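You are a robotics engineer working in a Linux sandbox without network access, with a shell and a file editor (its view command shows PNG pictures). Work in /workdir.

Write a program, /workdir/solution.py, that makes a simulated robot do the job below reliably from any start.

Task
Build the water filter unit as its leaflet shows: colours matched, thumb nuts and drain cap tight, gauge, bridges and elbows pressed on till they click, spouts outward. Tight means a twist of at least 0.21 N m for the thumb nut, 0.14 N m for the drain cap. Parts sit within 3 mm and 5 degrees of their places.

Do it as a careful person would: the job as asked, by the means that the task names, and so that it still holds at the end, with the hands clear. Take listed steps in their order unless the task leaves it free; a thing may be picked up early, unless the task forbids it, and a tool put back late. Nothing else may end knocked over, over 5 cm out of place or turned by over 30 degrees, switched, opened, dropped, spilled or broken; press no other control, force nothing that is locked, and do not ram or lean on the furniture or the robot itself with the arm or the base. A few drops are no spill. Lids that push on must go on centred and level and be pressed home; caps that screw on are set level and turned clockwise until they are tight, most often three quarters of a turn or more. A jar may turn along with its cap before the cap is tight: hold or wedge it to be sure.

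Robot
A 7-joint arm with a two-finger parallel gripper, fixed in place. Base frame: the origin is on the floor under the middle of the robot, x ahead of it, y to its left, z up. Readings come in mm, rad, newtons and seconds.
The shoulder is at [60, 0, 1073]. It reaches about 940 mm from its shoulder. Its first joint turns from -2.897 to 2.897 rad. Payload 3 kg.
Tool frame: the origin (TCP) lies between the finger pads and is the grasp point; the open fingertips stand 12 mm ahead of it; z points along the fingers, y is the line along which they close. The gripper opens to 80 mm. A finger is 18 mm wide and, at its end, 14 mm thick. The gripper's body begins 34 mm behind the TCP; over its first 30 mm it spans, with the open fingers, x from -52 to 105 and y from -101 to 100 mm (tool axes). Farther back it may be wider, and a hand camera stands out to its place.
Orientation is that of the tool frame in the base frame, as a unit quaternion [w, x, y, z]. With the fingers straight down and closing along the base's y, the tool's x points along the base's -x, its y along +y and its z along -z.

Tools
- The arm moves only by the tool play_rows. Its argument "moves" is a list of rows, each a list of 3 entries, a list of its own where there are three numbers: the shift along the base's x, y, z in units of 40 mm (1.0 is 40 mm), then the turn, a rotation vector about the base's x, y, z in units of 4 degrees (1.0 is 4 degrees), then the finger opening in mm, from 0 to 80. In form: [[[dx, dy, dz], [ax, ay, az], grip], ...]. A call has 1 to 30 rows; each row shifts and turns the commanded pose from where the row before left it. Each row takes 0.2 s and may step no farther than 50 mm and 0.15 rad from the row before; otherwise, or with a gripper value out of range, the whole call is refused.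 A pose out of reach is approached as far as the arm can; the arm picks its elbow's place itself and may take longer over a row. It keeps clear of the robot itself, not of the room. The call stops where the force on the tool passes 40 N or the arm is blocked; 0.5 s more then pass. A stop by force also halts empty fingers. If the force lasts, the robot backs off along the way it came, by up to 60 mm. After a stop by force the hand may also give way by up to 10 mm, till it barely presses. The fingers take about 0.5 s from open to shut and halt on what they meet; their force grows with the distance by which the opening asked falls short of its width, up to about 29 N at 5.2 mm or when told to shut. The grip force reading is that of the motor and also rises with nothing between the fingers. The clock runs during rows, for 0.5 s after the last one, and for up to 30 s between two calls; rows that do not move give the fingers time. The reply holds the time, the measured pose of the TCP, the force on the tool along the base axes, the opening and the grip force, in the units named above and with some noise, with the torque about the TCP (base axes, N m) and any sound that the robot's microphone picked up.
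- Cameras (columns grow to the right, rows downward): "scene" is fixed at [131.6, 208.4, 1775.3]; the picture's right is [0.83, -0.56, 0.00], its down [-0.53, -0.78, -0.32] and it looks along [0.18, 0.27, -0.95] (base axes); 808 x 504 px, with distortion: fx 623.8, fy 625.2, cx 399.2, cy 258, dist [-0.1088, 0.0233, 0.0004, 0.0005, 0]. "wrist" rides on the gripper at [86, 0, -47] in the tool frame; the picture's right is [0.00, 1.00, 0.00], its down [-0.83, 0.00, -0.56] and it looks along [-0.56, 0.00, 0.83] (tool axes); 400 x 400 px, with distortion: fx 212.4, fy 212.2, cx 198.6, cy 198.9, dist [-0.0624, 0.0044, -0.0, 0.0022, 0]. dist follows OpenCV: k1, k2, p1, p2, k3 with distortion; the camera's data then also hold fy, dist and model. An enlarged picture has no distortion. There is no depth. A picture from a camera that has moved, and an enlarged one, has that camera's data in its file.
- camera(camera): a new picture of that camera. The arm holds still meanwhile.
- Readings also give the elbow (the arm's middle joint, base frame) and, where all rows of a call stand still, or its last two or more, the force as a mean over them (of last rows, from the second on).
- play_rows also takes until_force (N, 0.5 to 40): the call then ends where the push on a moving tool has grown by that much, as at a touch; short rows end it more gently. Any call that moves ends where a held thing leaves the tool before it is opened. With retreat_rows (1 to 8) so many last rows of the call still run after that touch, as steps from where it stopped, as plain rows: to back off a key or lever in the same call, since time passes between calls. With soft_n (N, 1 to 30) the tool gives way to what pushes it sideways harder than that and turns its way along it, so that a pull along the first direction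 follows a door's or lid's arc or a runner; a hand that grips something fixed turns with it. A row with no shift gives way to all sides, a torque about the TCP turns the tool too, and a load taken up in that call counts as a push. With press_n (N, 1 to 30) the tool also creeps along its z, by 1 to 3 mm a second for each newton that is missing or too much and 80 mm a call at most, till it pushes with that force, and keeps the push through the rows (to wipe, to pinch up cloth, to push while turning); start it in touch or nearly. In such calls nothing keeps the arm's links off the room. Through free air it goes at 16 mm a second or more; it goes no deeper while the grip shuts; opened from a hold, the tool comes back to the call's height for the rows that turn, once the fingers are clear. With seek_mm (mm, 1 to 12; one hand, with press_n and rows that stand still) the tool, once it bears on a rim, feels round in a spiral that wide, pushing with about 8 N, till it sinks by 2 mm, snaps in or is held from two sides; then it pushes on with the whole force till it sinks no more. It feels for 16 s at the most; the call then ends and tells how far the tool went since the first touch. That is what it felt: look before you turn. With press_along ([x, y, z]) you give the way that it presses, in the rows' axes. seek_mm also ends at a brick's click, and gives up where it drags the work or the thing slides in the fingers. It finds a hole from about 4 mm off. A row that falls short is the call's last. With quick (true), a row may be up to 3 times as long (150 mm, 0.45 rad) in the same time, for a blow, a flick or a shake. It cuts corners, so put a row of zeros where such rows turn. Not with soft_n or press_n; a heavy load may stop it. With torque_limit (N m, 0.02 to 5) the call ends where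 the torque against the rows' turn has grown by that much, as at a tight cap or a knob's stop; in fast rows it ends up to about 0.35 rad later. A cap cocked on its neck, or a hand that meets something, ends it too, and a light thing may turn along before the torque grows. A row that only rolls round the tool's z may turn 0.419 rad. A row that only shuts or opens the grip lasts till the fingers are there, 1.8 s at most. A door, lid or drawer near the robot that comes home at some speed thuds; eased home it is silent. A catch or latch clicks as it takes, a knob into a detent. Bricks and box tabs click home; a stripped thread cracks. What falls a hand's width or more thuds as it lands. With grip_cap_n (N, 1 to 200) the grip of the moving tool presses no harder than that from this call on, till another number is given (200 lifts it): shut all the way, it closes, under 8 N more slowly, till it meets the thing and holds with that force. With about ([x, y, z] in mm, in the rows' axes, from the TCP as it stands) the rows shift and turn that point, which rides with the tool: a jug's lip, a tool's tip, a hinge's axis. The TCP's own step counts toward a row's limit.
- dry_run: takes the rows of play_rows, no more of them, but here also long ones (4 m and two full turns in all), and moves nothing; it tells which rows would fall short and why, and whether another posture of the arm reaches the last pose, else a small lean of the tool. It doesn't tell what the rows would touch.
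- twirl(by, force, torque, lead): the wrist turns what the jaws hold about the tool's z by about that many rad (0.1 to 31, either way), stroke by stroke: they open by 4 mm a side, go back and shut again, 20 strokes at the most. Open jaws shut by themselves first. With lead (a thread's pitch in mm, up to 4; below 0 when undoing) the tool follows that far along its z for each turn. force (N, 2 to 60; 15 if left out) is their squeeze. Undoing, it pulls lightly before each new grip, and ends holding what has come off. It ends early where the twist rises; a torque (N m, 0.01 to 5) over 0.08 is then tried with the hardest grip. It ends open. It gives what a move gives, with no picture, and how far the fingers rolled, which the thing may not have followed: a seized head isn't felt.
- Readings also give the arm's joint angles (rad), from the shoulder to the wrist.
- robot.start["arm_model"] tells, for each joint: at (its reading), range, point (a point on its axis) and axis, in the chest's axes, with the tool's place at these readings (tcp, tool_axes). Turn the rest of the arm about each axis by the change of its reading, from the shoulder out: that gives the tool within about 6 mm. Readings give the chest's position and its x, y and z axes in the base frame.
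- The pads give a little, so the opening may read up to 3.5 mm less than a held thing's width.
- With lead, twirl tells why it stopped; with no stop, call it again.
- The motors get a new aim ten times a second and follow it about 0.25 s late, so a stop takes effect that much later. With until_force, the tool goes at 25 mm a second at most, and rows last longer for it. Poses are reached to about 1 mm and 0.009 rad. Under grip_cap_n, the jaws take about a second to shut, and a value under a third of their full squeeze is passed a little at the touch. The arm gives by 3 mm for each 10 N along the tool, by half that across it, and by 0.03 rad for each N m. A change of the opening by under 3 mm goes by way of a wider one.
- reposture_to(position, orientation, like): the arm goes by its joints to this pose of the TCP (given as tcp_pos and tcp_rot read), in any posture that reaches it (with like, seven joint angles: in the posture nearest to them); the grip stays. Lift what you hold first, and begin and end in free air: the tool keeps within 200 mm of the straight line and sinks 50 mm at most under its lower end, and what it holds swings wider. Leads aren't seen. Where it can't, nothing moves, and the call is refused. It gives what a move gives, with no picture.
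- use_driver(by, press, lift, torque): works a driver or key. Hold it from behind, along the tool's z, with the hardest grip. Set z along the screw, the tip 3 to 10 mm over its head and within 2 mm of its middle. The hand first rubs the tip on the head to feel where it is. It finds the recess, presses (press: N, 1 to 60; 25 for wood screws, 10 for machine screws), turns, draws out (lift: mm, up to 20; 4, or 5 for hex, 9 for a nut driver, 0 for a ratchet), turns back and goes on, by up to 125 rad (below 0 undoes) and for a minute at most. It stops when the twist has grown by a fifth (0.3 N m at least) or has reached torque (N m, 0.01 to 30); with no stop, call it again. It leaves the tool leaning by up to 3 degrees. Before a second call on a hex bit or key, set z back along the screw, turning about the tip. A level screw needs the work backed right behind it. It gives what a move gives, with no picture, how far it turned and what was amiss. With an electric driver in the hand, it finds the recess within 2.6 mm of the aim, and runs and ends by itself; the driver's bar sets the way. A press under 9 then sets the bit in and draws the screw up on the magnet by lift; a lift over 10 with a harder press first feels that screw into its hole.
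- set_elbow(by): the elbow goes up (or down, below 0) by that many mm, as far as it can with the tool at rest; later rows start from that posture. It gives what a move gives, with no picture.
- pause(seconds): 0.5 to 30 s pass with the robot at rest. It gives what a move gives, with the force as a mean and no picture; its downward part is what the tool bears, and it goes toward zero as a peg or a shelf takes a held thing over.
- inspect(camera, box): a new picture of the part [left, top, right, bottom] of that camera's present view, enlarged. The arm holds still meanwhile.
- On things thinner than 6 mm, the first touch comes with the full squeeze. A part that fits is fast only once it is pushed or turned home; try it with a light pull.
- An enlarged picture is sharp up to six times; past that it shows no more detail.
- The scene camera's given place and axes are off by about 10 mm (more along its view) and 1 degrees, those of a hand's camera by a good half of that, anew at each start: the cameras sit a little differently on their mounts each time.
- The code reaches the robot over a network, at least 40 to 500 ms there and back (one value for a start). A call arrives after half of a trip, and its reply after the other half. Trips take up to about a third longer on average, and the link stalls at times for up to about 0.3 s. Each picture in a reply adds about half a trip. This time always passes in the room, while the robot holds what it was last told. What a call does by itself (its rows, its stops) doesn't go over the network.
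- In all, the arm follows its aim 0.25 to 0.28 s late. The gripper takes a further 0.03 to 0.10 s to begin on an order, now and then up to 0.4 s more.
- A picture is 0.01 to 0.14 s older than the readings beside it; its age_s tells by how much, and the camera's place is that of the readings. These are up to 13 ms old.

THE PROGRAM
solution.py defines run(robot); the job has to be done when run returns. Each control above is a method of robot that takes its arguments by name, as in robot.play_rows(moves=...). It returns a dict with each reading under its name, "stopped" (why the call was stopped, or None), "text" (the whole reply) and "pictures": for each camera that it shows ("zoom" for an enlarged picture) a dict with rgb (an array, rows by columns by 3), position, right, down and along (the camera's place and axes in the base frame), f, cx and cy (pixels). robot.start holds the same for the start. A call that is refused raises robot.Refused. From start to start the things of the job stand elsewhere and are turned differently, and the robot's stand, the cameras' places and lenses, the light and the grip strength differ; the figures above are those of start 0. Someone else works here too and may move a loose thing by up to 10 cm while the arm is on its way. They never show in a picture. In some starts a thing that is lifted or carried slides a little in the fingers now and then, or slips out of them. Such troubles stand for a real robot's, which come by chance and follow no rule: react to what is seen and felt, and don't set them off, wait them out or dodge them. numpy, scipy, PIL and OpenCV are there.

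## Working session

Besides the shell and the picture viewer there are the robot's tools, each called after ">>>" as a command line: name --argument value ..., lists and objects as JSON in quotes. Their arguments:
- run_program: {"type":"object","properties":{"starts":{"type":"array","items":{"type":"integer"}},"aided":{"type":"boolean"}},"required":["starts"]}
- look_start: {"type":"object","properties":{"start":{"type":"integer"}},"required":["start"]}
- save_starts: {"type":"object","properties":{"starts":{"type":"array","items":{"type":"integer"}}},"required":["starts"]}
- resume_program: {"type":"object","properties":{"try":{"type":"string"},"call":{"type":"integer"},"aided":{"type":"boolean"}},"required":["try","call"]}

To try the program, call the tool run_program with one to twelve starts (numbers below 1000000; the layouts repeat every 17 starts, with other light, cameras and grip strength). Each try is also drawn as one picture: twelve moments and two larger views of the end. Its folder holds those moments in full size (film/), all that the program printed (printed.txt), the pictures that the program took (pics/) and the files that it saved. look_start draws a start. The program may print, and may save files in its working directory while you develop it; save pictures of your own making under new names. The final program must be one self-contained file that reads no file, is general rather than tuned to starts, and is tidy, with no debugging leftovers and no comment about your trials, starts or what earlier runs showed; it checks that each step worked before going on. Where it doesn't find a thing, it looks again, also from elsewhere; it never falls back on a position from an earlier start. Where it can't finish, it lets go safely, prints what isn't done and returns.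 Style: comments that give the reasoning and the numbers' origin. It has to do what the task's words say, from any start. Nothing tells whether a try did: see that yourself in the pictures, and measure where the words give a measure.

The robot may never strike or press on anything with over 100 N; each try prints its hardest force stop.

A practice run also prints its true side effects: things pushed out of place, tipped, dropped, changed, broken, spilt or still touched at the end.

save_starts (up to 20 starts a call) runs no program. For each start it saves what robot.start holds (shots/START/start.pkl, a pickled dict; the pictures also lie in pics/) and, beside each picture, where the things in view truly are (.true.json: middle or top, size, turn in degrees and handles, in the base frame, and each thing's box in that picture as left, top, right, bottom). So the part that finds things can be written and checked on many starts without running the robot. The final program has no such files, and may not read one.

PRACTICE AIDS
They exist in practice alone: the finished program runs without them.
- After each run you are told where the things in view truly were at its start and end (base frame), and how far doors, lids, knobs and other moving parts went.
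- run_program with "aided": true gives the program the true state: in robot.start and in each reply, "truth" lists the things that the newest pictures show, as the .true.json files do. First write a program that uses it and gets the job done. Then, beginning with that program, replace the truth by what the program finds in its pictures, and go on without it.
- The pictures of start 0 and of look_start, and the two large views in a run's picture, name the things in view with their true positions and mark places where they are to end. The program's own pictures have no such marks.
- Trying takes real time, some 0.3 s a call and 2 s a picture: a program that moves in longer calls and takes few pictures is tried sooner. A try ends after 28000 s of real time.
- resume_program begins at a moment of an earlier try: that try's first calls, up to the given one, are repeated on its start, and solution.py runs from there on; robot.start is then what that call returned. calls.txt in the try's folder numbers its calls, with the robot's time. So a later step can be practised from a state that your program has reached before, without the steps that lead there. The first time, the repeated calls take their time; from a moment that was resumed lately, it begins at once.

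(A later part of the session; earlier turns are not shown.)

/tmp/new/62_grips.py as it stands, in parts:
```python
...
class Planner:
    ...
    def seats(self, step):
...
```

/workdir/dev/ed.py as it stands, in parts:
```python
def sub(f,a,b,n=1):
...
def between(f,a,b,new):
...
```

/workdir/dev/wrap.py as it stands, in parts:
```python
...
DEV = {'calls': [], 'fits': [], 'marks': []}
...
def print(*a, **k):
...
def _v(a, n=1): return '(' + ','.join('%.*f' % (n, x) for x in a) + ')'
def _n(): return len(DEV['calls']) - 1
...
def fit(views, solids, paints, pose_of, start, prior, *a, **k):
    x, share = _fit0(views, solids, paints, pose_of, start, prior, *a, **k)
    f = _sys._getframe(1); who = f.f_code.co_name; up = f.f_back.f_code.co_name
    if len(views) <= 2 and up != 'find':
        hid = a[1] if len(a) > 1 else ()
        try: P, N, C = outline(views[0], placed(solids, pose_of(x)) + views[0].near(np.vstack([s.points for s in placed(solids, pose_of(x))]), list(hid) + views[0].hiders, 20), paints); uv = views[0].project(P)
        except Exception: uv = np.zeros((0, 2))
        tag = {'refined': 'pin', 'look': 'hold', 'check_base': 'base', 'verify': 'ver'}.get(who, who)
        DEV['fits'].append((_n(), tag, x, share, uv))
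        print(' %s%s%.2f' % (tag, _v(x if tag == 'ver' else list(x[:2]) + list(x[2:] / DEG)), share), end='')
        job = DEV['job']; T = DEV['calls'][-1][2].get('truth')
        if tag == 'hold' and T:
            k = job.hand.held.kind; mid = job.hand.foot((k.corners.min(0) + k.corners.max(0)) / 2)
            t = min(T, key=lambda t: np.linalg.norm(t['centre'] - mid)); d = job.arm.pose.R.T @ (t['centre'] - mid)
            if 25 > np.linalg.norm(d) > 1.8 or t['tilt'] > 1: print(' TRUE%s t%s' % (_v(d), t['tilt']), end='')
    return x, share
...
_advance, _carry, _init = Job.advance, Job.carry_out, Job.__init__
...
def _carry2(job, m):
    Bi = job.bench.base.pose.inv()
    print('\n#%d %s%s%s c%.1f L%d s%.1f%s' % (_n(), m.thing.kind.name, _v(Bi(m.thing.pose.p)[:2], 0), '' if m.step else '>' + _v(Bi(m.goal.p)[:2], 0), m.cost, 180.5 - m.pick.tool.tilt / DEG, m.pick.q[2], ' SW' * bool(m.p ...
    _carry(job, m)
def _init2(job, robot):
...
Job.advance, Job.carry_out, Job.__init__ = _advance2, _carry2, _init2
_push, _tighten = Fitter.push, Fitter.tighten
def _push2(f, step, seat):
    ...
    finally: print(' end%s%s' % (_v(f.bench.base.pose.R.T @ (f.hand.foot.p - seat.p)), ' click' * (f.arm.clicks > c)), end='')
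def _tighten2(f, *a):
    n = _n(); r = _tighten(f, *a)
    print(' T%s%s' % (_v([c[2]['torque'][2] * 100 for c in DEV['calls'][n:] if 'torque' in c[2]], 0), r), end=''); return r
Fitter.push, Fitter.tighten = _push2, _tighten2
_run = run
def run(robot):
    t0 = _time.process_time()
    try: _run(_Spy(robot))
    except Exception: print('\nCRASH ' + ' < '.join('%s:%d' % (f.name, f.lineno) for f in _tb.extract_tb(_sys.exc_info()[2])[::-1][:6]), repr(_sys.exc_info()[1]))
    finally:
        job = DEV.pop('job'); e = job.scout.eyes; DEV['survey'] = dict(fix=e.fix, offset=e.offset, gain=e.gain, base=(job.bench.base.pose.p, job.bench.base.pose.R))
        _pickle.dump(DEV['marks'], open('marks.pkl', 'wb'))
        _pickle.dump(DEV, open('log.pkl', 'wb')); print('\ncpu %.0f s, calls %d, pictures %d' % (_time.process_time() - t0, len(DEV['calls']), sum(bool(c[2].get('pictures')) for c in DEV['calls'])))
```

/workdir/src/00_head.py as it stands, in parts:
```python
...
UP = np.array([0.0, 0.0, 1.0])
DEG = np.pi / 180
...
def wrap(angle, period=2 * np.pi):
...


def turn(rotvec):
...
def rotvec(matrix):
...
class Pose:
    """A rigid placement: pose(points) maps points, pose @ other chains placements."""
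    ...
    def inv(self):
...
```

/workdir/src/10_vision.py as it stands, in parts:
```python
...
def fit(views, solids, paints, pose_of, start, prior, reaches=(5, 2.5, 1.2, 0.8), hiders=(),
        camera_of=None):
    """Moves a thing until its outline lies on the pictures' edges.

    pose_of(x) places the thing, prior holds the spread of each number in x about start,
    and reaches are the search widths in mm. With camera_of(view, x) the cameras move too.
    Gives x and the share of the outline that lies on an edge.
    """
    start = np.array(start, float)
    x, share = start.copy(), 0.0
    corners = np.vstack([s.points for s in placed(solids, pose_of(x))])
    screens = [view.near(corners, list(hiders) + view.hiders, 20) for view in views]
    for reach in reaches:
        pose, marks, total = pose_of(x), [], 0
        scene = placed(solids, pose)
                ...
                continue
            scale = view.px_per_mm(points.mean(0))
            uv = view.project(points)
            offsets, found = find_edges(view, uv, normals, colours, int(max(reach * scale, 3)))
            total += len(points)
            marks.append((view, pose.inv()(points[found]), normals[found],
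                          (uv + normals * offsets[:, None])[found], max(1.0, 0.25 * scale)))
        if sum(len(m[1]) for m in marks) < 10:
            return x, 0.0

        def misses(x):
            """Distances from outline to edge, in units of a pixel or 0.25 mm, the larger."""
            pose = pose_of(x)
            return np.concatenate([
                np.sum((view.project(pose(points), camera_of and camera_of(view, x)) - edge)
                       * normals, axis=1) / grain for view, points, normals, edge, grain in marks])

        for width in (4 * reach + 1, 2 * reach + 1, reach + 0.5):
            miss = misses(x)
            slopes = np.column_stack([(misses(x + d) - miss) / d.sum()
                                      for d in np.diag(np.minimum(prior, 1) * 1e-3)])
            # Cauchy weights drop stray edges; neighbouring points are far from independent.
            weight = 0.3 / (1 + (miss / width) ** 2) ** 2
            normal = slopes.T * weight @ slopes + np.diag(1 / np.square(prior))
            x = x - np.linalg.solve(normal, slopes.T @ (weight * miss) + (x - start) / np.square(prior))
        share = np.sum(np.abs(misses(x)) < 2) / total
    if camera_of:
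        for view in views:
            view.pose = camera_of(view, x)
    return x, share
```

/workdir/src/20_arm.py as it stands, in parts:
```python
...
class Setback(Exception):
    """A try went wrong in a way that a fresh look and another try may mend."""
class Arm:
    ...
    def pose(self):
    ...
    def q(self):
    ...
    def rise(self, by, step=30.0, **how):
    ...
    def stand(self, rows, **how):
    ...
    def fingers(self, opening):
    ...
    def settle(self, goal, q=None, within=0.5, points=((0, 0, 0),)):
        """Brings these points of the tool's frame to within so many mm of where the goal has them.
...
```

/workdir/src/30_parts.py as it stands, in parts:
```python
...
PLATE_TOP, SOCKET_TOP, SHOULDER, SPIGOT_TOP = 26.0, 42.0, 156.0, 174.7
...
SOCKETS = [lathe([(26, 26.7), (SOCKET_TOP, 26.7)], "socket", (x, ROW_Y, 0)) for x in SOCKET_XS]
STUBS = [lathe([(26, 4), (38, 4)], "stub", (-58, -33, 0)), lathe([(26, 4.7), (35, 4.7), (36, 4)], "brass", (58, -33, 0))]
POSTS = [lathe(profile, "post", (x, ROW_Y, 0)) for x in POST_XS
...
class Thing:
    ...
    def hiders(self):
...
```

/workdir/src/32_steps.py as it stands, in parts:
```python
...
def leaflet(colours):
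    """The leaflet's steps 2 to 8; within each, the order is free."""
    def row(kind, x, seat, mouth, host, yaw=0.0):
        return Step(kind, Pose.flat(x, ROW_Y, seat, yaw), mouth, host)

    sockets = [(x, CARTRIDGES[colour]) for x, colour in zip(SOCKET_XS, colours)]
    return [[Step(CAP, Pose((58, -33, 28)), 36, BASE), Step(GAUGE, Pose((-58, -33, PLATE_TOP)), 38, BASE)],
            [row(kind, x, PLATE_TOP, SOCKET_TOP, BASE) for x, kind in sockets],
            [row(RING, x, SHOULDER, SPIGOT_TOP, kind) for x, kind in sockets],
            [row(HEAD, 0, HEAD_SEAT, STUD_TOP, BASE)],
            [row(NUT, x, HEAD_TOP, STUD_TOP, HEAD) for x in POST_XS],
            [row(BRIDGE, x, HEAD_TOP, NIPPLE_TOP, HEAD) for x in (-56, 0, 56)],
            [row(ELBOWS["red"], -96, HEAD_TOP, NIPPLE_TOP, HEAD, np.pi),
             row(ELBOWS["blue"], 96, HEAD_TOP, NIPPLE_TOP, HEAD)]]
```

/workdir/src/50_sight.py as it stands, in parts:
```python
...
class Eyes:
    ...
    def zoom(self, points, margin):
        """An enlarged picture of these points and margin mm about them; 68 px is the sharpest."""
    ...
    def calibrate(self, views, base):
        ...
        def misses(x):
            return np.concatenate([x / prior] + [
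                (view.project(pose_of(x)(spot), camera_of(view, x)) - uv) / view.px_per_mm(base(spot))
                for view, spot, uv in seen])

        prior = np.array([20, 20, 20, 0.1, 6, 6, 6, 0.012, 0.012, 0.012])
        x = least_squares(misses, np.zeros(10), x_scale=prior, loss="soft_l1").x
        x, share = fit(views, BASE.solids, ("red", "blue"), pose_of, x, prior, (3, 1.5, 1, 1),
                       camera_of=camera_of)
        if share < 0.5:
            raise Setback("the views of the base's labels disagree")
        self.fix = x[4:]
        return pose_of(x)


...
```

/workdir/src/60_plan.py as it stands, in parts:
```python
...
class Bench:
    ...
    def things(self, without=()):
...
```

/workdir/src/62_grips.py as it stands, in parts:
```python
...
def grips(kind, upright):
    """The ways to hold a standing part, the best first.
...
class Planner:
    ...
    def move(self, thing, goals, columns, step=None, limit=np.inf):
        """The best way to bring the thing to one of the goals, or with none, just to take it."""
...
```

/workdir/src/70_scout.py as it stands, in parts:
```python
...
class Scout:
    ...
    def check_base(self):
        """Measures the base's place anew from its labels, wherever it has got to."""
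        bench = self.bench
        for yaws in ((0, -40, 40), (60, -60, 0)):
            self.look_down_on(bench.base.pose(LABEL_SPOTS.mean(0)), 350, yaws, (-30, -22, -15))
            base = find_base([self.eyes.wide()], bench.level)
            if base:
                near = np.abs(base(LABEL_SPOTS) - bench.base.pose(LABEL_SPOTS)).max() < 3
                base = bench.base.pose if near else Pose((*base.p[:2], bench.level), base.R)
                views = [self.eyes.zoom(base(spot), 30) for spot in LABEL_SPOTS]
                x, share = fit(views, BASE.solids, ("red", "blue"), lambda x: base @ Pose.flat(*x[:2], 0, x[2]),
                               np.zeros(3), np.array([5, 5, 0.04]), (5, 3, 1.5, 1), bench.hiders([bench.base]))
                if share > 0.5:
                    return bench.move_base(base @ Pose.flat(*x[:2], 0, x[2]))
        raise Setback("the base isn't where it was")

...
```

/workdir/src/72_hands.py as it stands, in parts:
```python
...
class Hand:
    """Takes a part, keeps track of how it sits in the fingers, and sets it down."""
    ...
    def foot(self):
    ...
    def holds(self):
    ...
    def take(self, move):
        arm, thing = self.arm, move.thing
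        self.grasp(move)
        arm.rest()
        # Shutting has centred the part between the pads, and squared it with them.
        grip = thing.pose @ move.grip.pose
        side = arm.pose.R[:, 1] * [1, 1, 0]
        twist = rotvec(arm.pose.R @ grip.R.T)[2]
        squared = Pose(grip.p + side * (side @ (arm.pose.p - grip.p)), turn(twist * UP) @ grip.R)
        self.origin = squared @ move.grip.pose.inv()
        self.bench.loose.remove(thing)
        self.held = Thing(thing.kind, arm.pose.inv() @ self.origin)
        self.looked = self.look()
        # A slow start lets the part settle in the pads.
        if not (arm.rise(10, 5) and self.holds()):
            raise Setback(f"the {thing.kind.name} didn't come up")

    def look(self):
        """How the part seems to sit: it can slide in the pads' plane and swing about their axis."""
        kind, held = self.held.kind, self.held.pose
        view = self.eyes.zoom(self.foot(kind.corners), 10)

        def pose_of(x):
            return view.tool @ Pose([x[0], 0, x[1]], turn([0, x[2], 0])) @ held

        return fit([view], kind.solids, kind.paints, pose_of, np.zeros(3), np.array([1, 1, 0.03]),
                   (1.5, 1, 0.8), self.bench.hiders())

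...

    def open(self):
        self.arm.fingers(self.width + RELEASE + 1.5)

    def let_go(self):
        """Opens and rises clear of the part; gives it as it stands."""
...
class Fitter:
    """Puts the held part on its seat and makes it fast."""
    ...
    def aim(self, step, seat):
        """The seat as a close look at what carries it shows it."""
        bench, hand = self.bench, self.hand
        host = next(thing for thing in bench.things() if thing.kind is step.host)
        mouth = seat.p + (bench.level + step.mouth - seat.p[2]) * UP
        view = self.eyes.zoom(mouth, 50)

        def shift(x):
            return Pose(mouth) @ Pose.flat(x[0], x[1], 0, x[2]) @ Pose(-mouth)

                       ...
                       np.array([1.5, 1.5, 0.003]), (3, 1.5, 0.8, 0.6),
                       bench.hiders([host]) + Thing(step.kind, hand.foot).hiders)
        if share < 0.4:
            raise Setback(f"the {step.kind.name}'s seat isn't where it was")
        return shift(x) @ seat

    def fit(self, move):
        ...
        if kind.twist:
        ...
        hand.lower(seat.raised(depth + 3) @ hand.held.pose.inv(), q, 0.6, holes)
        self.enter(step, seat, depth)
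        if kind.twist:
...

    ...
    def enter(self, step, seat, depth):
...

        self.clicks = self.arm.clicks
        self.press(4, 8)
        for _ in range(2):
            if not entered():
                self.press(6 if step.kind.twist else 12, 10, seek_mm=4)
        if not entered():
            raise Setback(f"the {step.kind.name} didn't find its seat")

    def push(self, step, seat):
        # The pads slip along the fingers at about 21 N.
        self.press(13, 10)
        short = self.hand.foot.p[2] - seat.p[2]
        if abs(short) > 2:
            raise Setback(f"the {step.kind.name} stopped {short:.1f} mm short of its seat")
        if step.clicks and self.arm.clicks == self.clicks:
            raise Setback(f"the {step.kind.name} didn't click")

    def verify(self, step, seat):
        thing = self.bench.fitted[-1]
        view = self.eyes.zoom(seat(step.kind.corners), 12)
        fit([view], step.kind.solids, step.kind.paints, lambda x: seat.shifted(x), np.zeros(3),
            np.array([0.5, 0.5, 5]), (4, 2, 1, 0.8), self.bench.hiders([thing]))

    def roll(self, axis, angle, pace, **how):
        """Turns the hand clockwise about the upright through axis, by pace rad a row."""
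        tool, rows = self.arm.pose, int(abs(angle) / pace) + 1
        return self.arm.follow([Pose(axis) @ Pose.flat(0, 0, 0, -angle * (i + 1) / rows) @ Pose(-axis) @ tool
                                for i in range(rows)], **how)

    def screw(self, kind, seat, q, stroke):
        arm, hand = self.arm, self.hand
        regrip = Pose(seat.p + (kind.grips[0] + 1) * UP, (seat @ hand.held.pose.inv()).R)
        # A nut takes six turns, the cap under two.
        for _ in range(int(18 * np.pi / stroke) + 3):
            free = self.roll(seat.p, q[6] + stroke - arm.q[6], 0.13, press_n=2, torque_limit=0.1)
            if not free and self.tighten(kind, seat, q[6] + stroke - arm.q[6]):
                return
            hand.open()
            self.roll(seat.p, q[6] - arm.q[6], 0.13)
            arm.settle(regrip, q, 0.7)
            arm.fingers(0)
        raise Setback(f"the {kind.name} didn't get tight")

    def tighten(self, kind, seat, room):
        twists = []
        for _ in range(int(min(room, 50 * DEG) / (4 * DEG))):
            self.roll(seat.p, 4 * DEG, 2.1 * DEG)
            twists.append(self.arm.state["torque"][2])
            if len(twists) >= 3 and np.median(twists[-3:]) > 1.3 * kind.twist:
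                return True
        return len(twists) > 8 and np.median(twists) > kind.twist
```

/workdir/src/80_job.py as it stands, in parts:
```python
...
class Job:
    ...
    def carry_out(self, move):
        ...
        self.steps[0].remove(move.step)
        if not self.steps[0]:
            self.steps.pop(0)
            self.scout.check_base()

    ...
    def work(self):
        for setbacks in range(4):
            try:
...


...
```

View /workdir/dev/t.png

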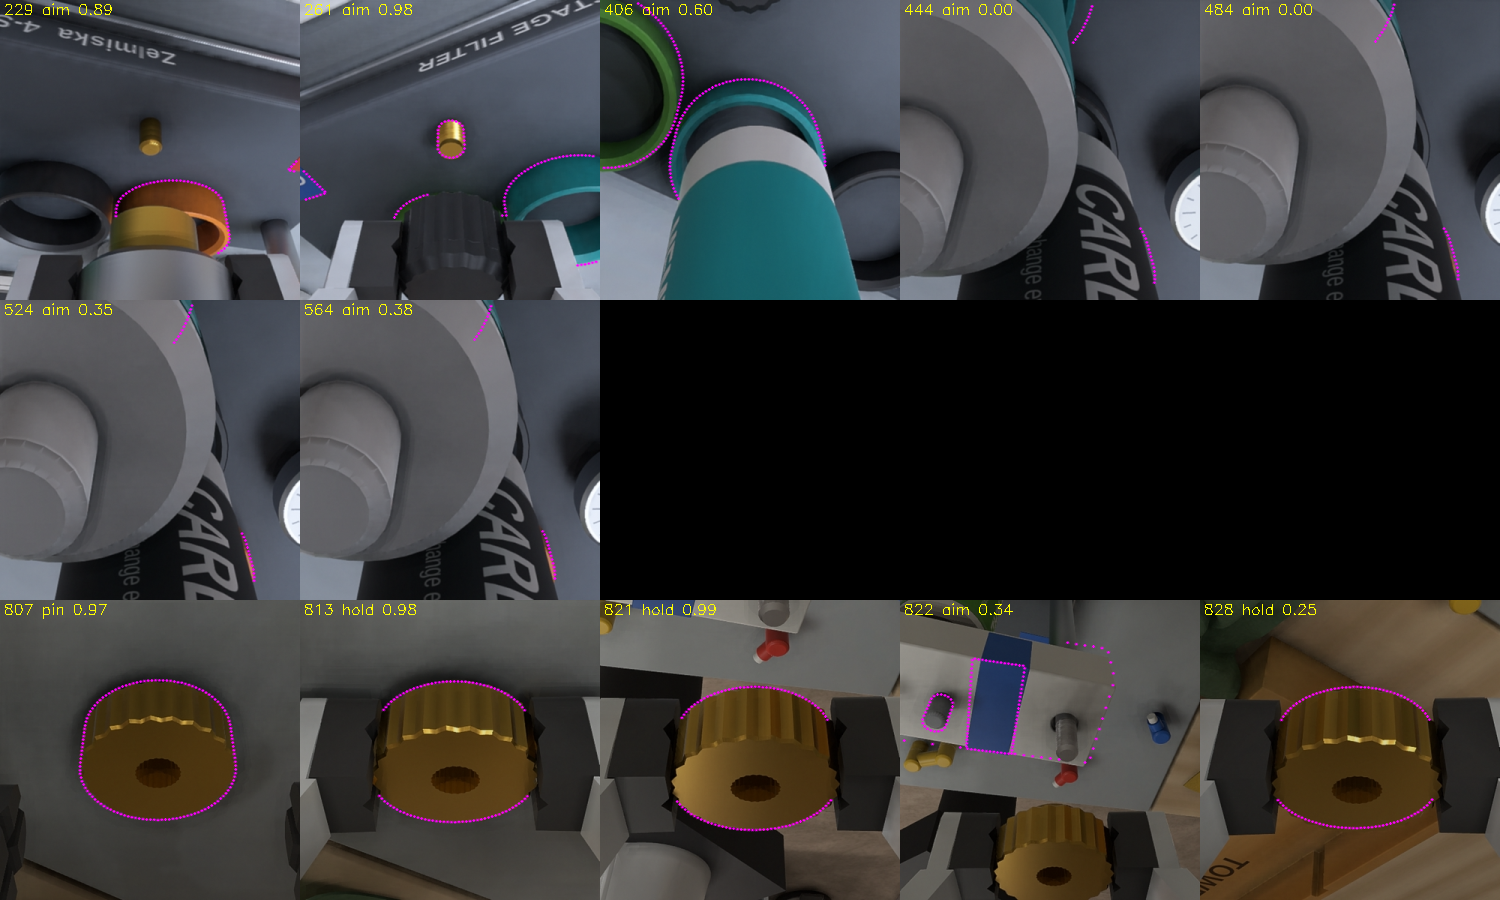

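```bash
cd /workdir; cat > /tmp/e.py <<'E'
exec(open('/workdir/dev/ed.py').read())
sub('10_vision.py','''    Gives x and the share of the outline that lies on an edge.''','''    Gives x and the share of the outline that lies on an edge; that tends to a half where
    little of the outline is in sight.''')
sub('10_vision.py','''            return x, 0.0
''','''            return x, 10 / (total + 20)
''')
sub('10_vision.py','share = np.sum(np.abs(misses(x)) < 2) / total','share = (np.sum(np.abs(misses(x)) < 2) + 10) / (total + 20)')
sub('30_parts.py','(38, 4)], "stub"','(38, 4)], "brass"')
sub('32_steps.py','Pose((58, -33, 28))','Pose((58, -33, PLATE_TOP))')
sub('70_scout.py','if share > 0.5:\n                    return bench','if share > 0.6:\n                    return bench')
sub('50_sight.py','if share < 0.5:','if share < 0.55:')
H='72_hands.py'
sub(H,'self.looked = self.look()','self.looked = self.look((1.5, 1, 0.8))[0]')
between(H,'    def look(self):','    def open(self):','''    def look(self, reaches):
        """How the part seems to sit: it can slide in the pads' plane and swing about their axis."""
        kind, held = self.held.kind, self.held.pose
        view = self.eyes.zoom(self.foot(kind.corners), 10)

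        def pose_of(x):
            return view.tool @ Pose([x[0], 0, x[1]], turn([0, x[2], 0])) @ held

        return fit([view], kind.solids, kind.paints, pose_of, np.zeros(3), np.array([1.5, 1.5, 0.03]),
                   reaches, self.bench.hiders())

    def check_hold(self):
        """Follows a part that has slid; comparing with the first look cancels the model's errors."""
        if not self.holds():
            raise Setback(f"the {self.held.kind.name} slipped out")
        x, share = self.look((4, 2.5, 1.5, 1, 0.8))
        slid = Pose([x[0] - self.looked[0], 0, x[1] - self.looked[1]], turn([0, x[2] - self.looked[2], 0]))
        if share > 0.7 and np.linalg.norm(slid(self.held.pose.p) - self.held.pose.p) > 1.2:
            self.held.pose = slid @ self.held.pose

''')
sub(H,'''        if share < 0.4:
            raise Setback(f"the {step.kind.name}'s seat isn't where it was")
        return shift(x) @ seat''','''        if share < 0.33 or np.linalg.norm(x[:2]) > 4:
            raise Setback(f"the {step.kind.name}'s seat isn't where it was")
        return shift(x) @ seat if share > 0.55 else seat''')
between(H,'        self.enter(step, seat, depth)','    def roll(','''        clicks = self.arm.clicks
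        self.enter(kind, seat, depth)
        if kind.twist:
            self.screw(kind, seat, q, stroke)
        elif step.clicks:
            self.snap(kind, seat, clicks)
        else:
            self.push(kind, seat)
        hand.let_go()
        self.bench.fitted.append(Thing(kind, seat))
        if not (kind.twist or step.clicks):
            self.verify(self.bench.fitted[-1])

    def short(self, seat):
        return self.hand.foot.p[2] - seat.p[2]

    def press(self, force, rows, **how):
        self.arm.stand(rows, press_n=force, press_along=[0, 0, -1], **how)
        if not self.hand.holds():
            raise Setback(f"the {self.hand.held.kind.name} slipped out")

    def sink(self, seat):
        """A light press goes by about 2 mm a row; a hard one would go faster, and land with a knock."""
        self.press(4, 5 + int(np.clip(self.short(seat) / 1.7, 0, 25)))

    def enter(self, kind, seat, depth):
        """Gets the part's hole over its peg, or its foot into its socket."""
        self.sink(seat)
        for _ in range(2):
            if self.short(seat) > depth - 3.5:
                self.press(6 if kind.twist else 9, 10, seek_mm=4)
        if self.short(seat) > depth - 3:
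            raise Setback(f"the {kind.name} didn't find its seat")

    def push(self, kind, seat):
        for force in (7, 7, 10, 13, 16):
            self.press(force, 7)
            if self.short(seat) < 1.5:
                return
        if self.short(seat) > 5:
            raise Setback(f"the {kind.name} stuck {self.short(seat):.0f} mm over its seat")

    def snap(self, kind, seat, clicks):
        """A firm push follows the click, and grows while there is none."""
        for force in (9, 13, 18):
            self.press(force, 7)
            if self.arm.clicks > clicks:
                return
        # The click may have been missed: a part that is fast resists a light pull.
        if self.short(seat) > 2 or self.arm.rise(3, 0.5, until_force=self.arm.state["force"][2] + 4):
            raise Setback(f"the {kind.name} didn't click")

    def verify(self, thing):
        """Parts that neither click nor get tight are seen to sit on their seats."""
        kind, seat = thing.kind, thing.pose
        view = self.eyes.zoom(seat(kind.corners), 12)
        x, share = fit([view], kind.solids, kind.paints, seat.shifted, np.zeros(3),
                       np.array([0.7, 0.7, 5]), (4, 2, 1, 0.8), self.bench.hiders([thing]))
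        if share < 0.42 or x[2] > 3:
            raise Setback(f"the {kind.name} doesn't sit on its seat")

''')
between(H,'    def screw(',None,'''    def screw(self, kind, seat, q, stroke):
        arm, hand = self.arm, self.hand
        regrip = Pose(seat.p + (kind.grips[0] + 1) * UP, (seat @ hand.held.pose.inv()).R)

        def turned():
            # The last joint does most of the roll, so it tells which turn the hand is in.
            rolled = arm.q[6] - q[6]
            return rolled + wrap(rotvec(regrip.R @ arm.pose.R.T)[2] - rolled)

        # A nut takes six turns, the cap three.
        for _ in range(int(18 * np.pi / stroke) + 3):
            free = self.roll(seat.p, stroke - turned(), 0.13, press_n=2, torque_limit=0.1)
            if not free and self.tighten(kind, seat, stroke - turned()):
                return
            hand.open()
            self.roll(seat.p, -turned(), 0.13)
            arm.settle(regrip, q, 1)
            arm.fingers(0)
            if not hand.holds():
                raise Setback(f"the {kind.name} came off its thread")
        raise Setback(f"the {kind.name} didn't get tight")

    def tighten(self, kind, seat, room):
        """Turns on in small steps till the twist is well over the one asked for."""
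        twists = [0]
        for _ in range(int(min(room, 60 * DEG) / (2.5 * DEG))):
            self.roll(seat.p, 2.5 * DEG, 1.3 * DEG)
            twists.append(self.arm.state["torque"][2] / kind.twist)
            # Readings scatter by 0.03 N m; from about 0.4 N m on, the base turns along.
            if twists[-1] > 2 or min(twists[-2:]) > 1.4:
                return True
        # A weak grip slips before that.
        return len(twists) > 12 and np.median(twists[-9:]) > 1.15
''')
J='80_job.py'
sub(J,'''        if not self.steps[0]:
            self.steps.pop(0)
            self.scout.check_base()''','''        step_done = not self.steps[0]
        self.steps = [group for group in self.steps if group]
        if step_done or move.step.kind.twist:
            self.scout.check_base()''')
sub(J,'range(4)','range(7)')
W='/workdir/dev/wrap.py'
between(W,"_push, _tighten = ","def _tighten2","""_tighten, _let_go, _look = Fitter.tighten, Hand.let_go, Hand.look
def _let_go2(h):
    m = DEV['move']
    if m.step and 'fit' == _sys._getframe(1).f_code.co_name: print(' end%s' % _v(h.bench.base.pose.R.T @ (h.foot.p - _sys._getframe(1).f_locals['seat'].p)), end='')
    return _let_go(h)
def _look2(h, *a):
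    T = lambda t: (t.kind.name, t.pose.p, t.pose.R)
    r = _look(h, *a); DEV.setdefault('holds', []).append((_n(), T(h.held), [T(t) for t in h.bench.things()], _sys._getframe(1).f_code.co_name)); return r
Hand.let_go, Hand.look = _let_go2, _look2
""")
sub(W,"Fitter.push, Fitter.tighten = _push2, _tighten2","Fitter.tighten = _tighten2")
sub(W,"    _carry(job, m)","    DEV['move'] = m; _carry(job, m)")
sub(W,"job = DEV.pop('job');","DEV.pop('move', 0); job = DEV.pop('job');")
sub(W,"if 25 > np.linalg.norm(d) > 1.8 or t['tilt'] > 1:","if 40 > np.linalg.norm(d) and (np.linalg.norm(d) > 2.2 or t['tilt'] > 1):")
sub(W,"t = min(T, key=lambda t: np.linalg.norm(t['centre'] - mid))","t = min(T, key=lambda t: np.linalg.norm(t['centre'] - mid) + 99 * (k.name.split()[-1] not in t['name']))")
sub(W,"list(x[:2]) + list(x[2:] / DEG))","list(x[:2]) + [a for a in x[2:] / DEG if abs(a) > .25])")
E
python3 /tmp/e.py; dev/build.sh dev/wrap.py
```

```text
2089 solution.py
```

>>> run_program --starts '[0,2,4,5,6,7,8,9]' --aided true

```text
start 0: the program ran to its end; ended at 1124 s after 690 calls; force stops 0; side effects: none; picture: runs/024_start0/film.png
truly, at the start (base frame, mm): filter base middle [412.0, 435.0, 841.0], turned -48.0 degrees; sediment cartridge middle [754.0, 416.0, 814.0], turned 11.0 degrees; carbon cartridge middle [222.0, 319.0, 814.0], turned 159.0 degrees; membrane cartridge middle [605.0, 299.0, 814.0], turned -23.0 degrees; mineral cartridge middle [146.0, 598.0, 814.0], turned 109.0 degrees; seal ring middle [351.0, 679.0, 744.0], turned -45.0 degrees; seal ring middle [272.0, 599.0, 744.0], turned 171.0 degrees; seal ring middle [392.0, 654.0, 744.0], turned 47.0 degrees; seal ring middle [54.0, 622.0, 744.0], turned -137.0 degrees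; filter head middle [302.0, 382.0, 757.0], turned -46.0 degrees; pressure gauge middle [440.0, 163.0, 754.0], turned 30.0 degrees; drain cap middle [429.0, 90.0, 749.0], turned -68.0 degrees; thumb nut middle [565.0, 447.0, 748.0], turned 112.0 degrees; thumb nut middle [513.0, 199.0, 748.0], turned -30.0 degrees; bridge pipe middle [91.0, 452.0, 755.0], turned -54.0 degrees; bridge pipe middle [532.0, 514.0, 755.0], turned 162.0 degrees
truly, at the end (base frame, mm): filter base middle [411.0, 434.0, 841.0], turned -48.0 degrees; sediment cartridge middle [373.0, 513.0, 840.0], turned 108.0 degrees; carbon cartridge middle [411.0, 470.0, 840.0], turned 146.0 degrees; membrane cartridge middle [448.0, 429.0, 840.0], turned -67.0 degrees; mineral cartridge middle [485.0, 387.0, 840.0], turned 86.0 degrees; seal ring middle [595.0, 479.0, 744.0], turned -3.0 degrees; seal ring middle [272.0, 598.0, 744.0], turned 172.0 degrees; seal ring middle [392.0, 654.0, 744.0], turned 47.0 degrees; seal ring middle [373.0, 513.0, 900.0], turned 65.0 degrees; filter head middle [302.0, 382.0, 757.0], turned -46.0 degrees; pressure gauge middle [348.0, 455.0, 780.0], turned -172.0 degrees; drain cap middle [425.0, 368.0, 775.0], turned -88.0 degrees; thumb nut middle [285.0, 665.0, 748.0], turned -175.0 degrees; thumb nut middle [513.0, 199.0, 748.0], turned -30.0 degrees; bridge pipe middle [91.0, 452.0, 755.0], turned -54.0 degrees; bridge pipe middle [463.0, 507.0, 755.0], turned 162.0 degrees
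[125] Setback: the bridge isn't where it was
[564] Setback: the seal ring doesn't sit on its seat
[606] Setback: the seal ring stuck 6 mm over its seat
[630] Setback: the thumb nut has been moved
[650] Setback: the thumb nut has been moved
[670] Setback: the thumb nut has been moved
[690] Setback: the thumb nut has been moved
[690] cpu 189 s, calls 691, pictures 134

start 2: the program ran to its end; ended at 1494 s after 879 calls; force stops 0; side effects: fu seal2 is still touched; picture: runs/024_start2/film.png
truly, at the start (base frame, mm): filter base middle [567.0, 268.0, 841.0], turned -45.0 degrees; sediment cartridge middle [700.0, 306.0, 814.0], turned -45.0 degrees; carbon cartridge middle [380.0, 425.0, 814.0], turned 30.0 degrees; membrane cartridge middle [803.0, 148.0, 814.0], turned 140.0 degrees; mineral cartridge middle [480.0, 491.0, 814.0], turned -175.0 degrees; seal ring middle [266.0, 274.0, 744.0], turned -171.0 degrees; seal ring middle [517.0, 21.0, 744.0], turned -68.0 degrees; seal ring middle [320.0, 342.0, 744.0], turned -146.0 degrees; seal ring middle [244.0, 377.0, 744.0], turned 80.0 degrees; filter head middle [520.0, 155.0, 757.0], turned -45.0 degrees; pressure gauge middle [895.0, 273.0, 754.0], turned -167.0 degrees; drain cap middle [642.0, 336.0, 749.0], turned -138.0 degrees; thumb nut middle [704.0, 127.0, 748.0], turned -50.0 degrees; thumb nut middle [821.0, 218.0, 748.0], turned -60.0 degrees; bridge pipe middle [338.0, 264.0, 755.0], turned -89.0 degrees; bridge pipe middle [500.0, 83.0, 755.0], turned 49.0 degrees
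truly, at the end (base frame, mm): filter base middle [562.0, 269.0, 841.0], turned -44.0 degrees; sediment cartridge middle [519.0, 345.0, 840.0], turned -120.0 degrees; carbon cartridge middle [560.0, 306.0, 840.0], turned 101.0 degrees; membrane cartridge middle [599.0, 266.0, 840.0], turned 166.0 degrees; mineral cartridge middle [640.0, 227.0, 840.0], turned 162.0 degrees; seal ring middle [266.0, 274.0, 744.0], turned -171.0 degrees; seal ring middle [517.0, 21.0, 744.0], turned -68.0 degrees; seal ring middle [519.0, 345.0, 908.0], turned 75.0 degrees; seal ring middle [519.0, 346.0, 900.0], turned -48.0 degrees; filter head middle [520.0, 155.0, 757.0], turned -45.0 degrees; pressure gauge middle [498.0, 286.0, 780.0], turned -119.0 degrees; drain cap middle [581.0, 205.0, 775.0], turned -169.0 degrees; thumb nut middle [376.0, 181.0, 748.0], turned 135.0 degrees; thumb nut middle [748.0, 89.0, 748.0], turned -12.0 degrees; bridge pipe middle [338.0, 264.0, 755.0], turned -89.0 degrees; bridge pipe middle [500.0, 83.0, 755.0], turned 49.0 degrees
[188] Setback: stopped on the way
[451] Setback: something was in the way
[684] Setback: the seal ring doesn't sit on its seat
[724] Setback: the seal ring stuck 8 mm over its seat
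[775] Setback: the seal ring stuck 7 mm over its seat
[826] Setback: the seal ring stuck 7 mm over its seat
[879] Setback: the seal ring stuck 8 mm over its seat
[879] cpu 279 s, calls 880, pictures 163

start 4: the program ran to its end; ended at 2428 s after 1399 calls; force stops 0; side effects: none; picture: runs/024_start4/film.png
truly, at the start (base frame, mm): filter base middle [549.0, 335.0, 841.0], turned -44.0 degrees; sediment cartridge middle [775.0, 238.0, 814.0], turned -143.0 degrees; carbon cartridge middle [200.0, 452.0, 814.0], turned -13.0 degrees; membrane cartridge middle [657.0, 154.0, 814.0], turned 32.0 degrees; mineral cartridge middle [700.0, 379.0, 814.0], turned 44.0 degrees; seal ring middle [412.0, 491.0, 744.0], turned -107.0 degrees; seal ring middle [308.0, 570.0, 744.0], turned 64.0 degrees; seal ring middle [334.0, 253.0, 744.0], turned 39.0 degrees; seal ring middle [368.0, 444.0, 744.0], turned -19.0 degrees; filter head middle [458.0, 233.0, 757.0], turned -43.0 degrees; pressure gauge middle [760.0, 165.0, 754.0], turned -44.0 degrees; drain cap middle [389.0, 206.0, 749.0], turned 153.0 degrees; thumb nut middle [507.0, 67.0, 748.0], turned -81.0 degrees; thumb nut middle [852.0, 227.0, 748.0], turned 100.0 degrees; bridge pipe middle [578.0, 488.0, 755.0], turned 21.0 degrees; bridge pipe middle [471.0, 120.0, 755.0], turned 125.0 degrees
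truly, at the end (base frame, mm): filter base middle [549.0, 335.0, 841.0], turned -44.0 degrees; sediment cartridge middle [506.0, 411.0, 840.0], turned 168.0 degrees; carbon cartridge middle [546.0, 372.0, 840.0], turned -87.0 degrees; membrane cartridge middle [587.0, 332.0, 840.0], turned 48.0 degrees; mineral cartridge middle [627.0, 293.0, 840.0], turned -5.0 degrees; filter head middle [566.0, 352.0, 921.0], turned -44.0 degrees; pressure gauge middle [485.0, 352.0, 780.0], turned -133.0 degrees; drain cap middle [567.0, 271.0, 775.0], turned 107.0 degrees; thumb nut middle [667.0, 253.0, 934.0], turned 11.0 degrees; thumb nut middle [464.0, 451.0, 934.0], turned 113.0 degrees; bridge pipe middle [606.0, 313.0, 942.0], turned -44.0 degrees; bridge pipe middle [566.0, 352.0, 942.0], turned 135.0 degrees; bridge pipe middle [526.0, 391.0, 942.0], turned -45.0 degrees; inlet elbow middle [492.0, 424.0, 942.0], turned -44.0 degrees; outlet elbow middle [640.0, 280.0, 942.0], turned -45.0 degrees; filter leaflet middle [774.0, 571.0, 873.0], turned -34.0 degrees
[241] Setback: the fingers missed the blue elbow
[481] Setback: the orange cartridge has been moved
[503] Setback: the orange cartridge has been moved
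[525] Setback: the orange cartridge has been moved
[1399] cpu 299 s, calls 1400, pictures 204

start 5: the program ran to its end; ended at 1117 s after 655 calls; force stops 0; side effects: fu mineral is still touched; picture: runs/024_start5/film.png
truly, at the start (base frame, mm): filter base middle [269.0, 627.0, 841.0], turned 4.0 degrees; sediment cartridge middle [521.0, 746.0, 814.0], turned 6.0 degrees; carbon cartridge middle [39.0, 647.0, 814.0], turned 4.0 degrees; membrane cartridge middle [530.0, 685.0, 814.0], turned 0.0 degrees; mineral cartridge middle [11.0, 796.0, 814.0], turned -10.0 degrees; seal ring middle [59.0, 709.0, 744.0], turned -41.0 degrees; seal ring middle [-62.0, 583.0, 744.0], turned 138.0 degrees; seal ring middle [248.0, 443.0, 744.0], turned 59.0 degrees; seal ring middle [15.0, 553.0, 744.0], turned -149.0 degrees; filter head middle [246.0, 518.0, 757.0], turned 0.0 degrees; pressure gauge middle [486.0, 514.0, 754.0], turned 16.0 degrees; drain cap middle [537.0, 457.0, 749.0], turned 171.0 degrees; thumb nut middle [320.0, 763.0, 748.0], turned 174.0 degrees; thumb nut middle [422.0, 738.0, 748.0], turned -2.0 degrees; bridge pipe middle [68.0, 448.0, 755.0], turned 89.0 degrees; bridge pipe middle [243.0, 765.0, 755.0], turned 178.0 degrees
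truly, at the end (base frame, mm): filter base middle [268.0, 626.0, 841.0], turned 4.0 degrees; sediment cartridge middle [182.0, 645.0, 840.0], turned -140.0 degrees; carbon cartridge middle [238.0, 648.0, 840.0], turned -12.0 degrees; membrane cartridge middle [294.0, 652.0, 840.0], turned 158.0 degrees; mineral cartridge middle [11.0, 796.0, 925.0], turned -10.0 degrees; seal ring middle [59.0, 709.0, 744.0], turned -41.0 degrees; seal ring middle [-62.0, 583.0, 744.0], turned 138.0 degrees; seal ring middle [248.0, 443.0, 744.0], turned 59.0 degrees; seal ring middle [475.0, 445.0, 744.0], turned 115.0 degrees; filter head middle [246.0, 518.0, 757.0], turned 0.0 degrees; pressure gauge middle [212.0, 590.0, 780.0], turned 40.0 degrees; drain cap middle [328.0, 597.0, 775.0], turned -169.0 degrees; thumb nut middle [176.0, 439.0, 748.0], turned -16.0 degrees; thumb nut middle [422.0, 738.0, 748.0], turned -2.0 degrees; bridge pipe middle [68.0, 448.0, 755.0], turned 89.0 degrees; bridge pipe middle [191.0, 832.0, 755.0], turned 159.0 degrees
[125] Setback: the bridge isn't where it was
[357] Setback: something was in the way
[651] Setback: no clear way there
[652] Setback: no clear way there
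[653] Setback: no clear way there
[654] Setback: no clear way there
[655] Setback: no clear way there
[655] cpu 201 s, calls 656, pictures 115

start 6: the program ran to its end; ended at 1974 s after 1373 calls; force stops 0; side effects: none; picture: runs/024_start6/film.png
truly, at the start (base frame, mm): filter base middle [322.0, 435.0, 841.0], turned -45.0 degrees; sediment cartridge middle [452.0, 503.0, 814.0], turned -144.0 degrees; carbon cartridge middle [178.0, 624.0, 814.0], turned 90.0 degrees; membrane cartridge middle [545.0, 378.0, 814.0], turned -46.0 degrees; mineral cartridge middle [218.0, 704.0, 814.0], turned 147.0 degrees; seal ring middle [342.0, 608.0, 744.0], turned 50.0 degrees; seal ring middle [375.0, 568.0, 744.0], turned 50.0 degrees; seal ring middle [5.0, 451.0, 744.0], turned 50.0 degrees; seal ring middle [52.0, 666.0, 744.0], turned 164.0 degrees; filter head middle [240.0, 354.0, 757.0], turned -45.0 degrees; pressure gauge middle [247.0, 211.0, 754.0], turned 139.0 degrees; drain cap middle [405.0, 173.0, 749.0], turned -35.0 degrees; thumb nut middle [679.0, 447.0, 748.0], turned -158.0 degrees; thumb nut middle [515.0, 266.0, 748.0], turned -125.0 degrees; bridge pipe middle [109.0, 534.0, 755.0], turned 67.0 degrees; bridge pipe middle [150.0, 287.0, 755.0], turned 93.0 degrees
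truly, at the end (base frame, mm): filter base middle [321.0, 435.0, 841.0], turned -45.0 degrees; sediment cartridge middle [279.0, 512.0, 840.0], turned 126.0 degrees; carbon cartridge middle [319.0, 471.0, 840.0], turned 104.0 degrees; membrane cartridge middle [358.0, 432.0, 840.0], turned -25.0 degrees; mineral cartridge middle [345.0, 590.0, 762.0], turned -94.0 degrees; seal ring middle [335.0, 540.0, 744.0], turned 55.0 degrees; seal ring middle [373.0, 549.0, 744.0], turned 40.0 degrees; seal ring middle [5.0, 451.0, 744.0], turned 50.0 degrees; seal ring middle [52.0, 666.0, 744.0], turned 164.0 degrees; filter head middle [240.0, 354.0, 757.0], turned -45.0 degrees; pressure gauge middle [257.0, 452.0, 780.0], turned -74.0 degrees; drain cap middle [339.0, 370.0, 775.0], turned -109.0 degrees; thumb nut middle [679.0, 447.0, 748.0], turned -158.0 degrees; thumb nut middle [515.0, 266.0, 748.0], turned -125.0 degrees; bridge pipe middle [109.0, 534.0, 755.0], turned 67.0 degrees; bridge pipe middle [150.0, 287.0, 755.0], turned 93.0 degrees
[133] Setback: stopped on the way
[211] Setback: the gauge isn't where it was
[470] Setback: stopped on the way
[655] Setback: the seal ring has been moved
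[1039] Setback: no way to go on
[1206] Setback: no way to go on
[1373] Setback: no way to go on
[1373] cpu 497 s, calls 1374, pictures 357

start 7: the program ran to its end; ended at 919 s after 447 calls; force stops 0; side effects: none; picture: runs/024_start7/film.png
truly, at the start (base frame, mm): filter base middle [374.0, 450.0, 841.0], turned -45.0 degrees; sediment cartridge middle [654.0, 338.0, 814.0], turned -34.0 degrees; carbon cartridge middle [435.0, 554.0, 814.0], turned 162.0 degrees; membrane cartridge middle [737.0, 419.0, 814.0], turned -110.0 degrees; mineral cartridge middle [309.0, 728.0, 814.0], turned 31.0 degrees; seal ring middle [270.0, 274.0, 744.0], turned 17.0 degrees; seal ring middle [131.0, 578.0, 744.0], turned 79.0 degrees; seal ring middle [364.0, 636.0, 744.0], turned 126.0 degrees; seal ring middle [196.0, 470.0, 744.0], turned -28.0 degrees; filter head middle [332.0, 297.0, 757.0], turned -46.0 degrees; pressure gauge middle [515.0, 246.0, 754.0], turned 18.0 degrees; drain cap middle [331.0, 211.0, 749.0], turned 69.0 degrees; thumb nut middle [525.0, 461.0, 748.0], turned 103.0 degrees; thumb nut middle [589.0, 415.0, 748.0], turned -25.0 degrees; bridge pipe middle [19.0, 565.0, 755.0], turned 53.0 degrees; bridge pipe middle [145.0, 433.0, 755.0], turned 161.0 degrees
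truly, at the end (base frame, mm): filter base middle [367.0, 442.0, 841.0], turned -44.0 degrees; sediment cartridge middle [245.0, 682.0, 814.0], turned -33.0 degrees; carbon cartridge middle [489.0, 504.0, 814.0], turned 158.0 degrees; membrane cartridge middle [737.0, 419.0, 814.0], turned -110.0 degrees; mineral cartridge middle [590.0, 416.0, 814.0], turned 32.0 degrees; seal ring middle [131.0, 578.0, 744.0], turned 79.0 degrees; seal ring middle [364.0, 636.0, 744.0], turned 126.0 degrees; seal ring middle [196.0, 470.0, 744.0], turned -28.0 degrees; filter head middle [332.0, 297.0, 757.0], turned -46.0 degrees; pressure gauge middle [515.0, 246.0, 754.0], turned 18.0 degrees; thumb nut middle [171.0, 649.0, 748.0], turned -147.0 degrees; thumb nut middle [75.0, 594.0, 748.0], turned 157.0 degrees; bridge pipe middle [19.0, 565.0, 755.0], turned 53.0 degrees; bridge pipe middle [145.0, 433.0, 755.0], turned 161.0 degrees; bridge pipe middle [92.0, 500.0, 755.0], turned 164.0 degrees; inlet elbow middle [150.0, 524.0, 747.0], turned -68.0 degrees
[166] Setback: something was in the way
[172] Setback: something was in the way
[178] Setback: something was in the way
[351] Setback: the thumb nut has been moved
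[383] Setback: the black cartridge has been moved
[415] Setback: the thumb nut has been moved
[447] Setback: the black cartridge has been moved
[447] cpu 233 s, calls 448, pictures 105

start 8: the program ran to its end; ended at 822 s after 395 calls; force stops 0; side effects: none; picture: runs/024_start8/film.png
truly, at the start (base frame, mm): filter base middle [274.0, 582.0, 841.0], turned 0.0 degrees; sediment cartridge middle [459.0, 747.0, 814.0], turned 12.0 degrees; carbon cartridge middle [37.0, 441.0, 814.0], turned -121.0 degrees; membrane cartridge middle [513.0, 643.0, 814.0], turned 88.0 degrees; mineral cartridge middle [20.0, 641.0, 814.0], turned 140.0 degrees; seal ring middle [129.0, 408.0, 744.0], turned 24.0 degrees; seal ring middle [252.0, 715.0, 744.0], turned -162.0 degrees; seal ring middle [-58.0, 502.0, 744.0], turned 152.0 degrees; seal ring middle [68.0, 372.0, 744.0], turned 172.0 degrees; filter head middle [327.0, 466.0, 757.0], turned 3.0 degrees; pressure gauge middle [468.0, 380.0, 754.0], turned 84.0 degrees; drain cap middle [529.0, 746.0, 749.0], turned 2.0 degrees; thumb nut middle [421.0, 680.0, 748.0], turned -15.0 degrees; thumb nut middle [542.0, 572.0, 748.0], turned -2.0 degrees; bridge pipe middle [79.0, 534.0, 755.0], turned 99.0 degrees; bridge pipe middle [126.0, 473.0, 755.0], turned -76.0 degrees
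truly, at the end (base frame, mm): filter base middle [274.0, 577.0, 841.0], turned -2.0 degrees; sediment cartridge middle [185.0, 386.0, 814.0], turned -107.0 degrees; carbon cartridge middle [37.0, 441.0, 814.0], turned -121.0 degrees; membrane cartridge middle [-11.0, 566.0, 814.0], turned 123.0 degrees; mineral cartridge middle [20.0, 641.0, 814.0], turned 140.0 degrees; seal ring middle [129.0, 408.0, 744.0], turned 24.0 degrees; seal ring middle [252.0, 715.0, 744.0], turned -162.0 degrees; seal ring middle [-58.0, 502.0, 744.0], turned 152.0 degrees; seal ring middle [68.0, 372.0, 744.0], turned 172.0 degrees; filter head middle [327.0, 466.0, 757.0], turned 3.0 degrees; pressure gauge middle [216.0, 545.0, 780.0], turned 115.0 degrees; drain cap middle [529.0, 746.0, 749.0], turned 2.0 degrees; thumb nut middle [320.0, 388.0, 748.0], turned -24.0 degrees; thumb nut middle [245.0, 386.0, 748.0], turned 73.0 degrees; bridge pipe middle [79.0, 534.0, 755.0], turned 99.0 degrees; bridge pipe middle [126.0, 473.0, 755.0], turned -76.0 degrees
[306] Setback: something was in the way
[348] Setback: no way to go on
[355] Setback: no way to go on
[368] Setback: no way to go on
[375] Setback: no way to go on
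[388] Setback: no way to go on
[395] Setback: no way to go on
[395] cpu 236 s, calls 396, pictures 96

start 9: the program ran to its end; ended at 2453 s after 1323 calls; force stops 0; side effects: none; picture: runs/024_start9/film.png
truly, at the start (base frame, mm): filter base middle [605.0, 364.0, 841.0], turned -45.0 degrees; sediment cartridge middle [725.0, 434.0, 814.0], turned 170.0 degrees; carbon cartridge middle [390.0, 592.0, 814.0], turned -130.0 degrees; membrane cartridge middle [762.0, 181.0, 814.0], turned -62.0 degrees; mineral cartridge middle [485.0, 562.0, 814.0], turned 54.0 degrees; seal ring middle [378.0, 302.0, 744.0], turned 165.0 degrees; seal ring middle [404.0, 427.0, 744.0], turned 42.0 degrees; seal ring middle [498.0, 629.0, 744.0], turned 134.0 degrees; seal ring middle [290.0, 529.0, 744.0], turned 90.0 degrees; filter head middle [532.0, 282.0, 757.0], turned -49.0 degrees; pressure gauge middle [812.0, 261.0, 754.0], turned -37.0 degrees; drain cap middle [667.0, 143.0, 749.0], turned -44.0 degrees; thumb nut middle [861.0, 321.0, 748.0], turned 110.0 degrees; thumb nut middle [744.0, 360.0, 748.0], turned 45.0 degrees; bridge pipe middle [415.0, 512.0, 755.0], turned -164.0 degrees; bridge pipe middle [591.0, 88.0, 755.0], turned -111.0 degrees
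truly, at the end (base frame, mm): filter base middle [602.0, 367.0, 841.0], turned -45.0 degrees; sediment cartridge middle [560.0, 444.0, 840.0], turned 89.0 degrees; carbon cartridge middle [599.0, 404.0, 840.0], turned -156.0 degrees; membrane cartridge middle [639.0, 364.0, 840.0], turned -152.0 degrees; mineral cartridge middle [678.0, 324.0, 840.0], turned 9.0 degrees; filter head middle [619.0, 383.0, 921.0], turned -45.0 degrees; pressure gauge middle [537.0, 384.0, 780.0], turned -107.0 degrees; drain cap middle [619.0, 302.0, 775.0], turned -128.0 degrees; thumb nut middle [719.0, 283.0, 934.0], turned -154.0 degrees; thumb nut middle [519.0, 484.0, 934.0], turned -146.0 degrees; bridge pipe middle [619.0, 383.0, 942.0], turned -45.0 degrees; bridge pipe middle [580.0, 423.0, 942.0], turned -45.0 degrees; bridge pipe middle [658.0, 343.0, 942.0], turned 135.0 degrees; inlet elbow middle [547.0, 457.0, 942.0], turned -48.0 degrees; outlet elbow middle [692.0, 311.0, 942.0], turned -32.0 degrees; filter leaflet middle [798.0, 614.0, 873.0], turned -37.0 degrees
[122] Setback: the drain cap has been moved
[277] Setback: the bridge isn't where it was
[1225] Setback: something was in the way
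[1242] Setback: something was in the way
[1259] Setback: something was in the way
[1276] Setback: something was in the way
[1323] cpu 369 s, calls 1324, pictures 229
```

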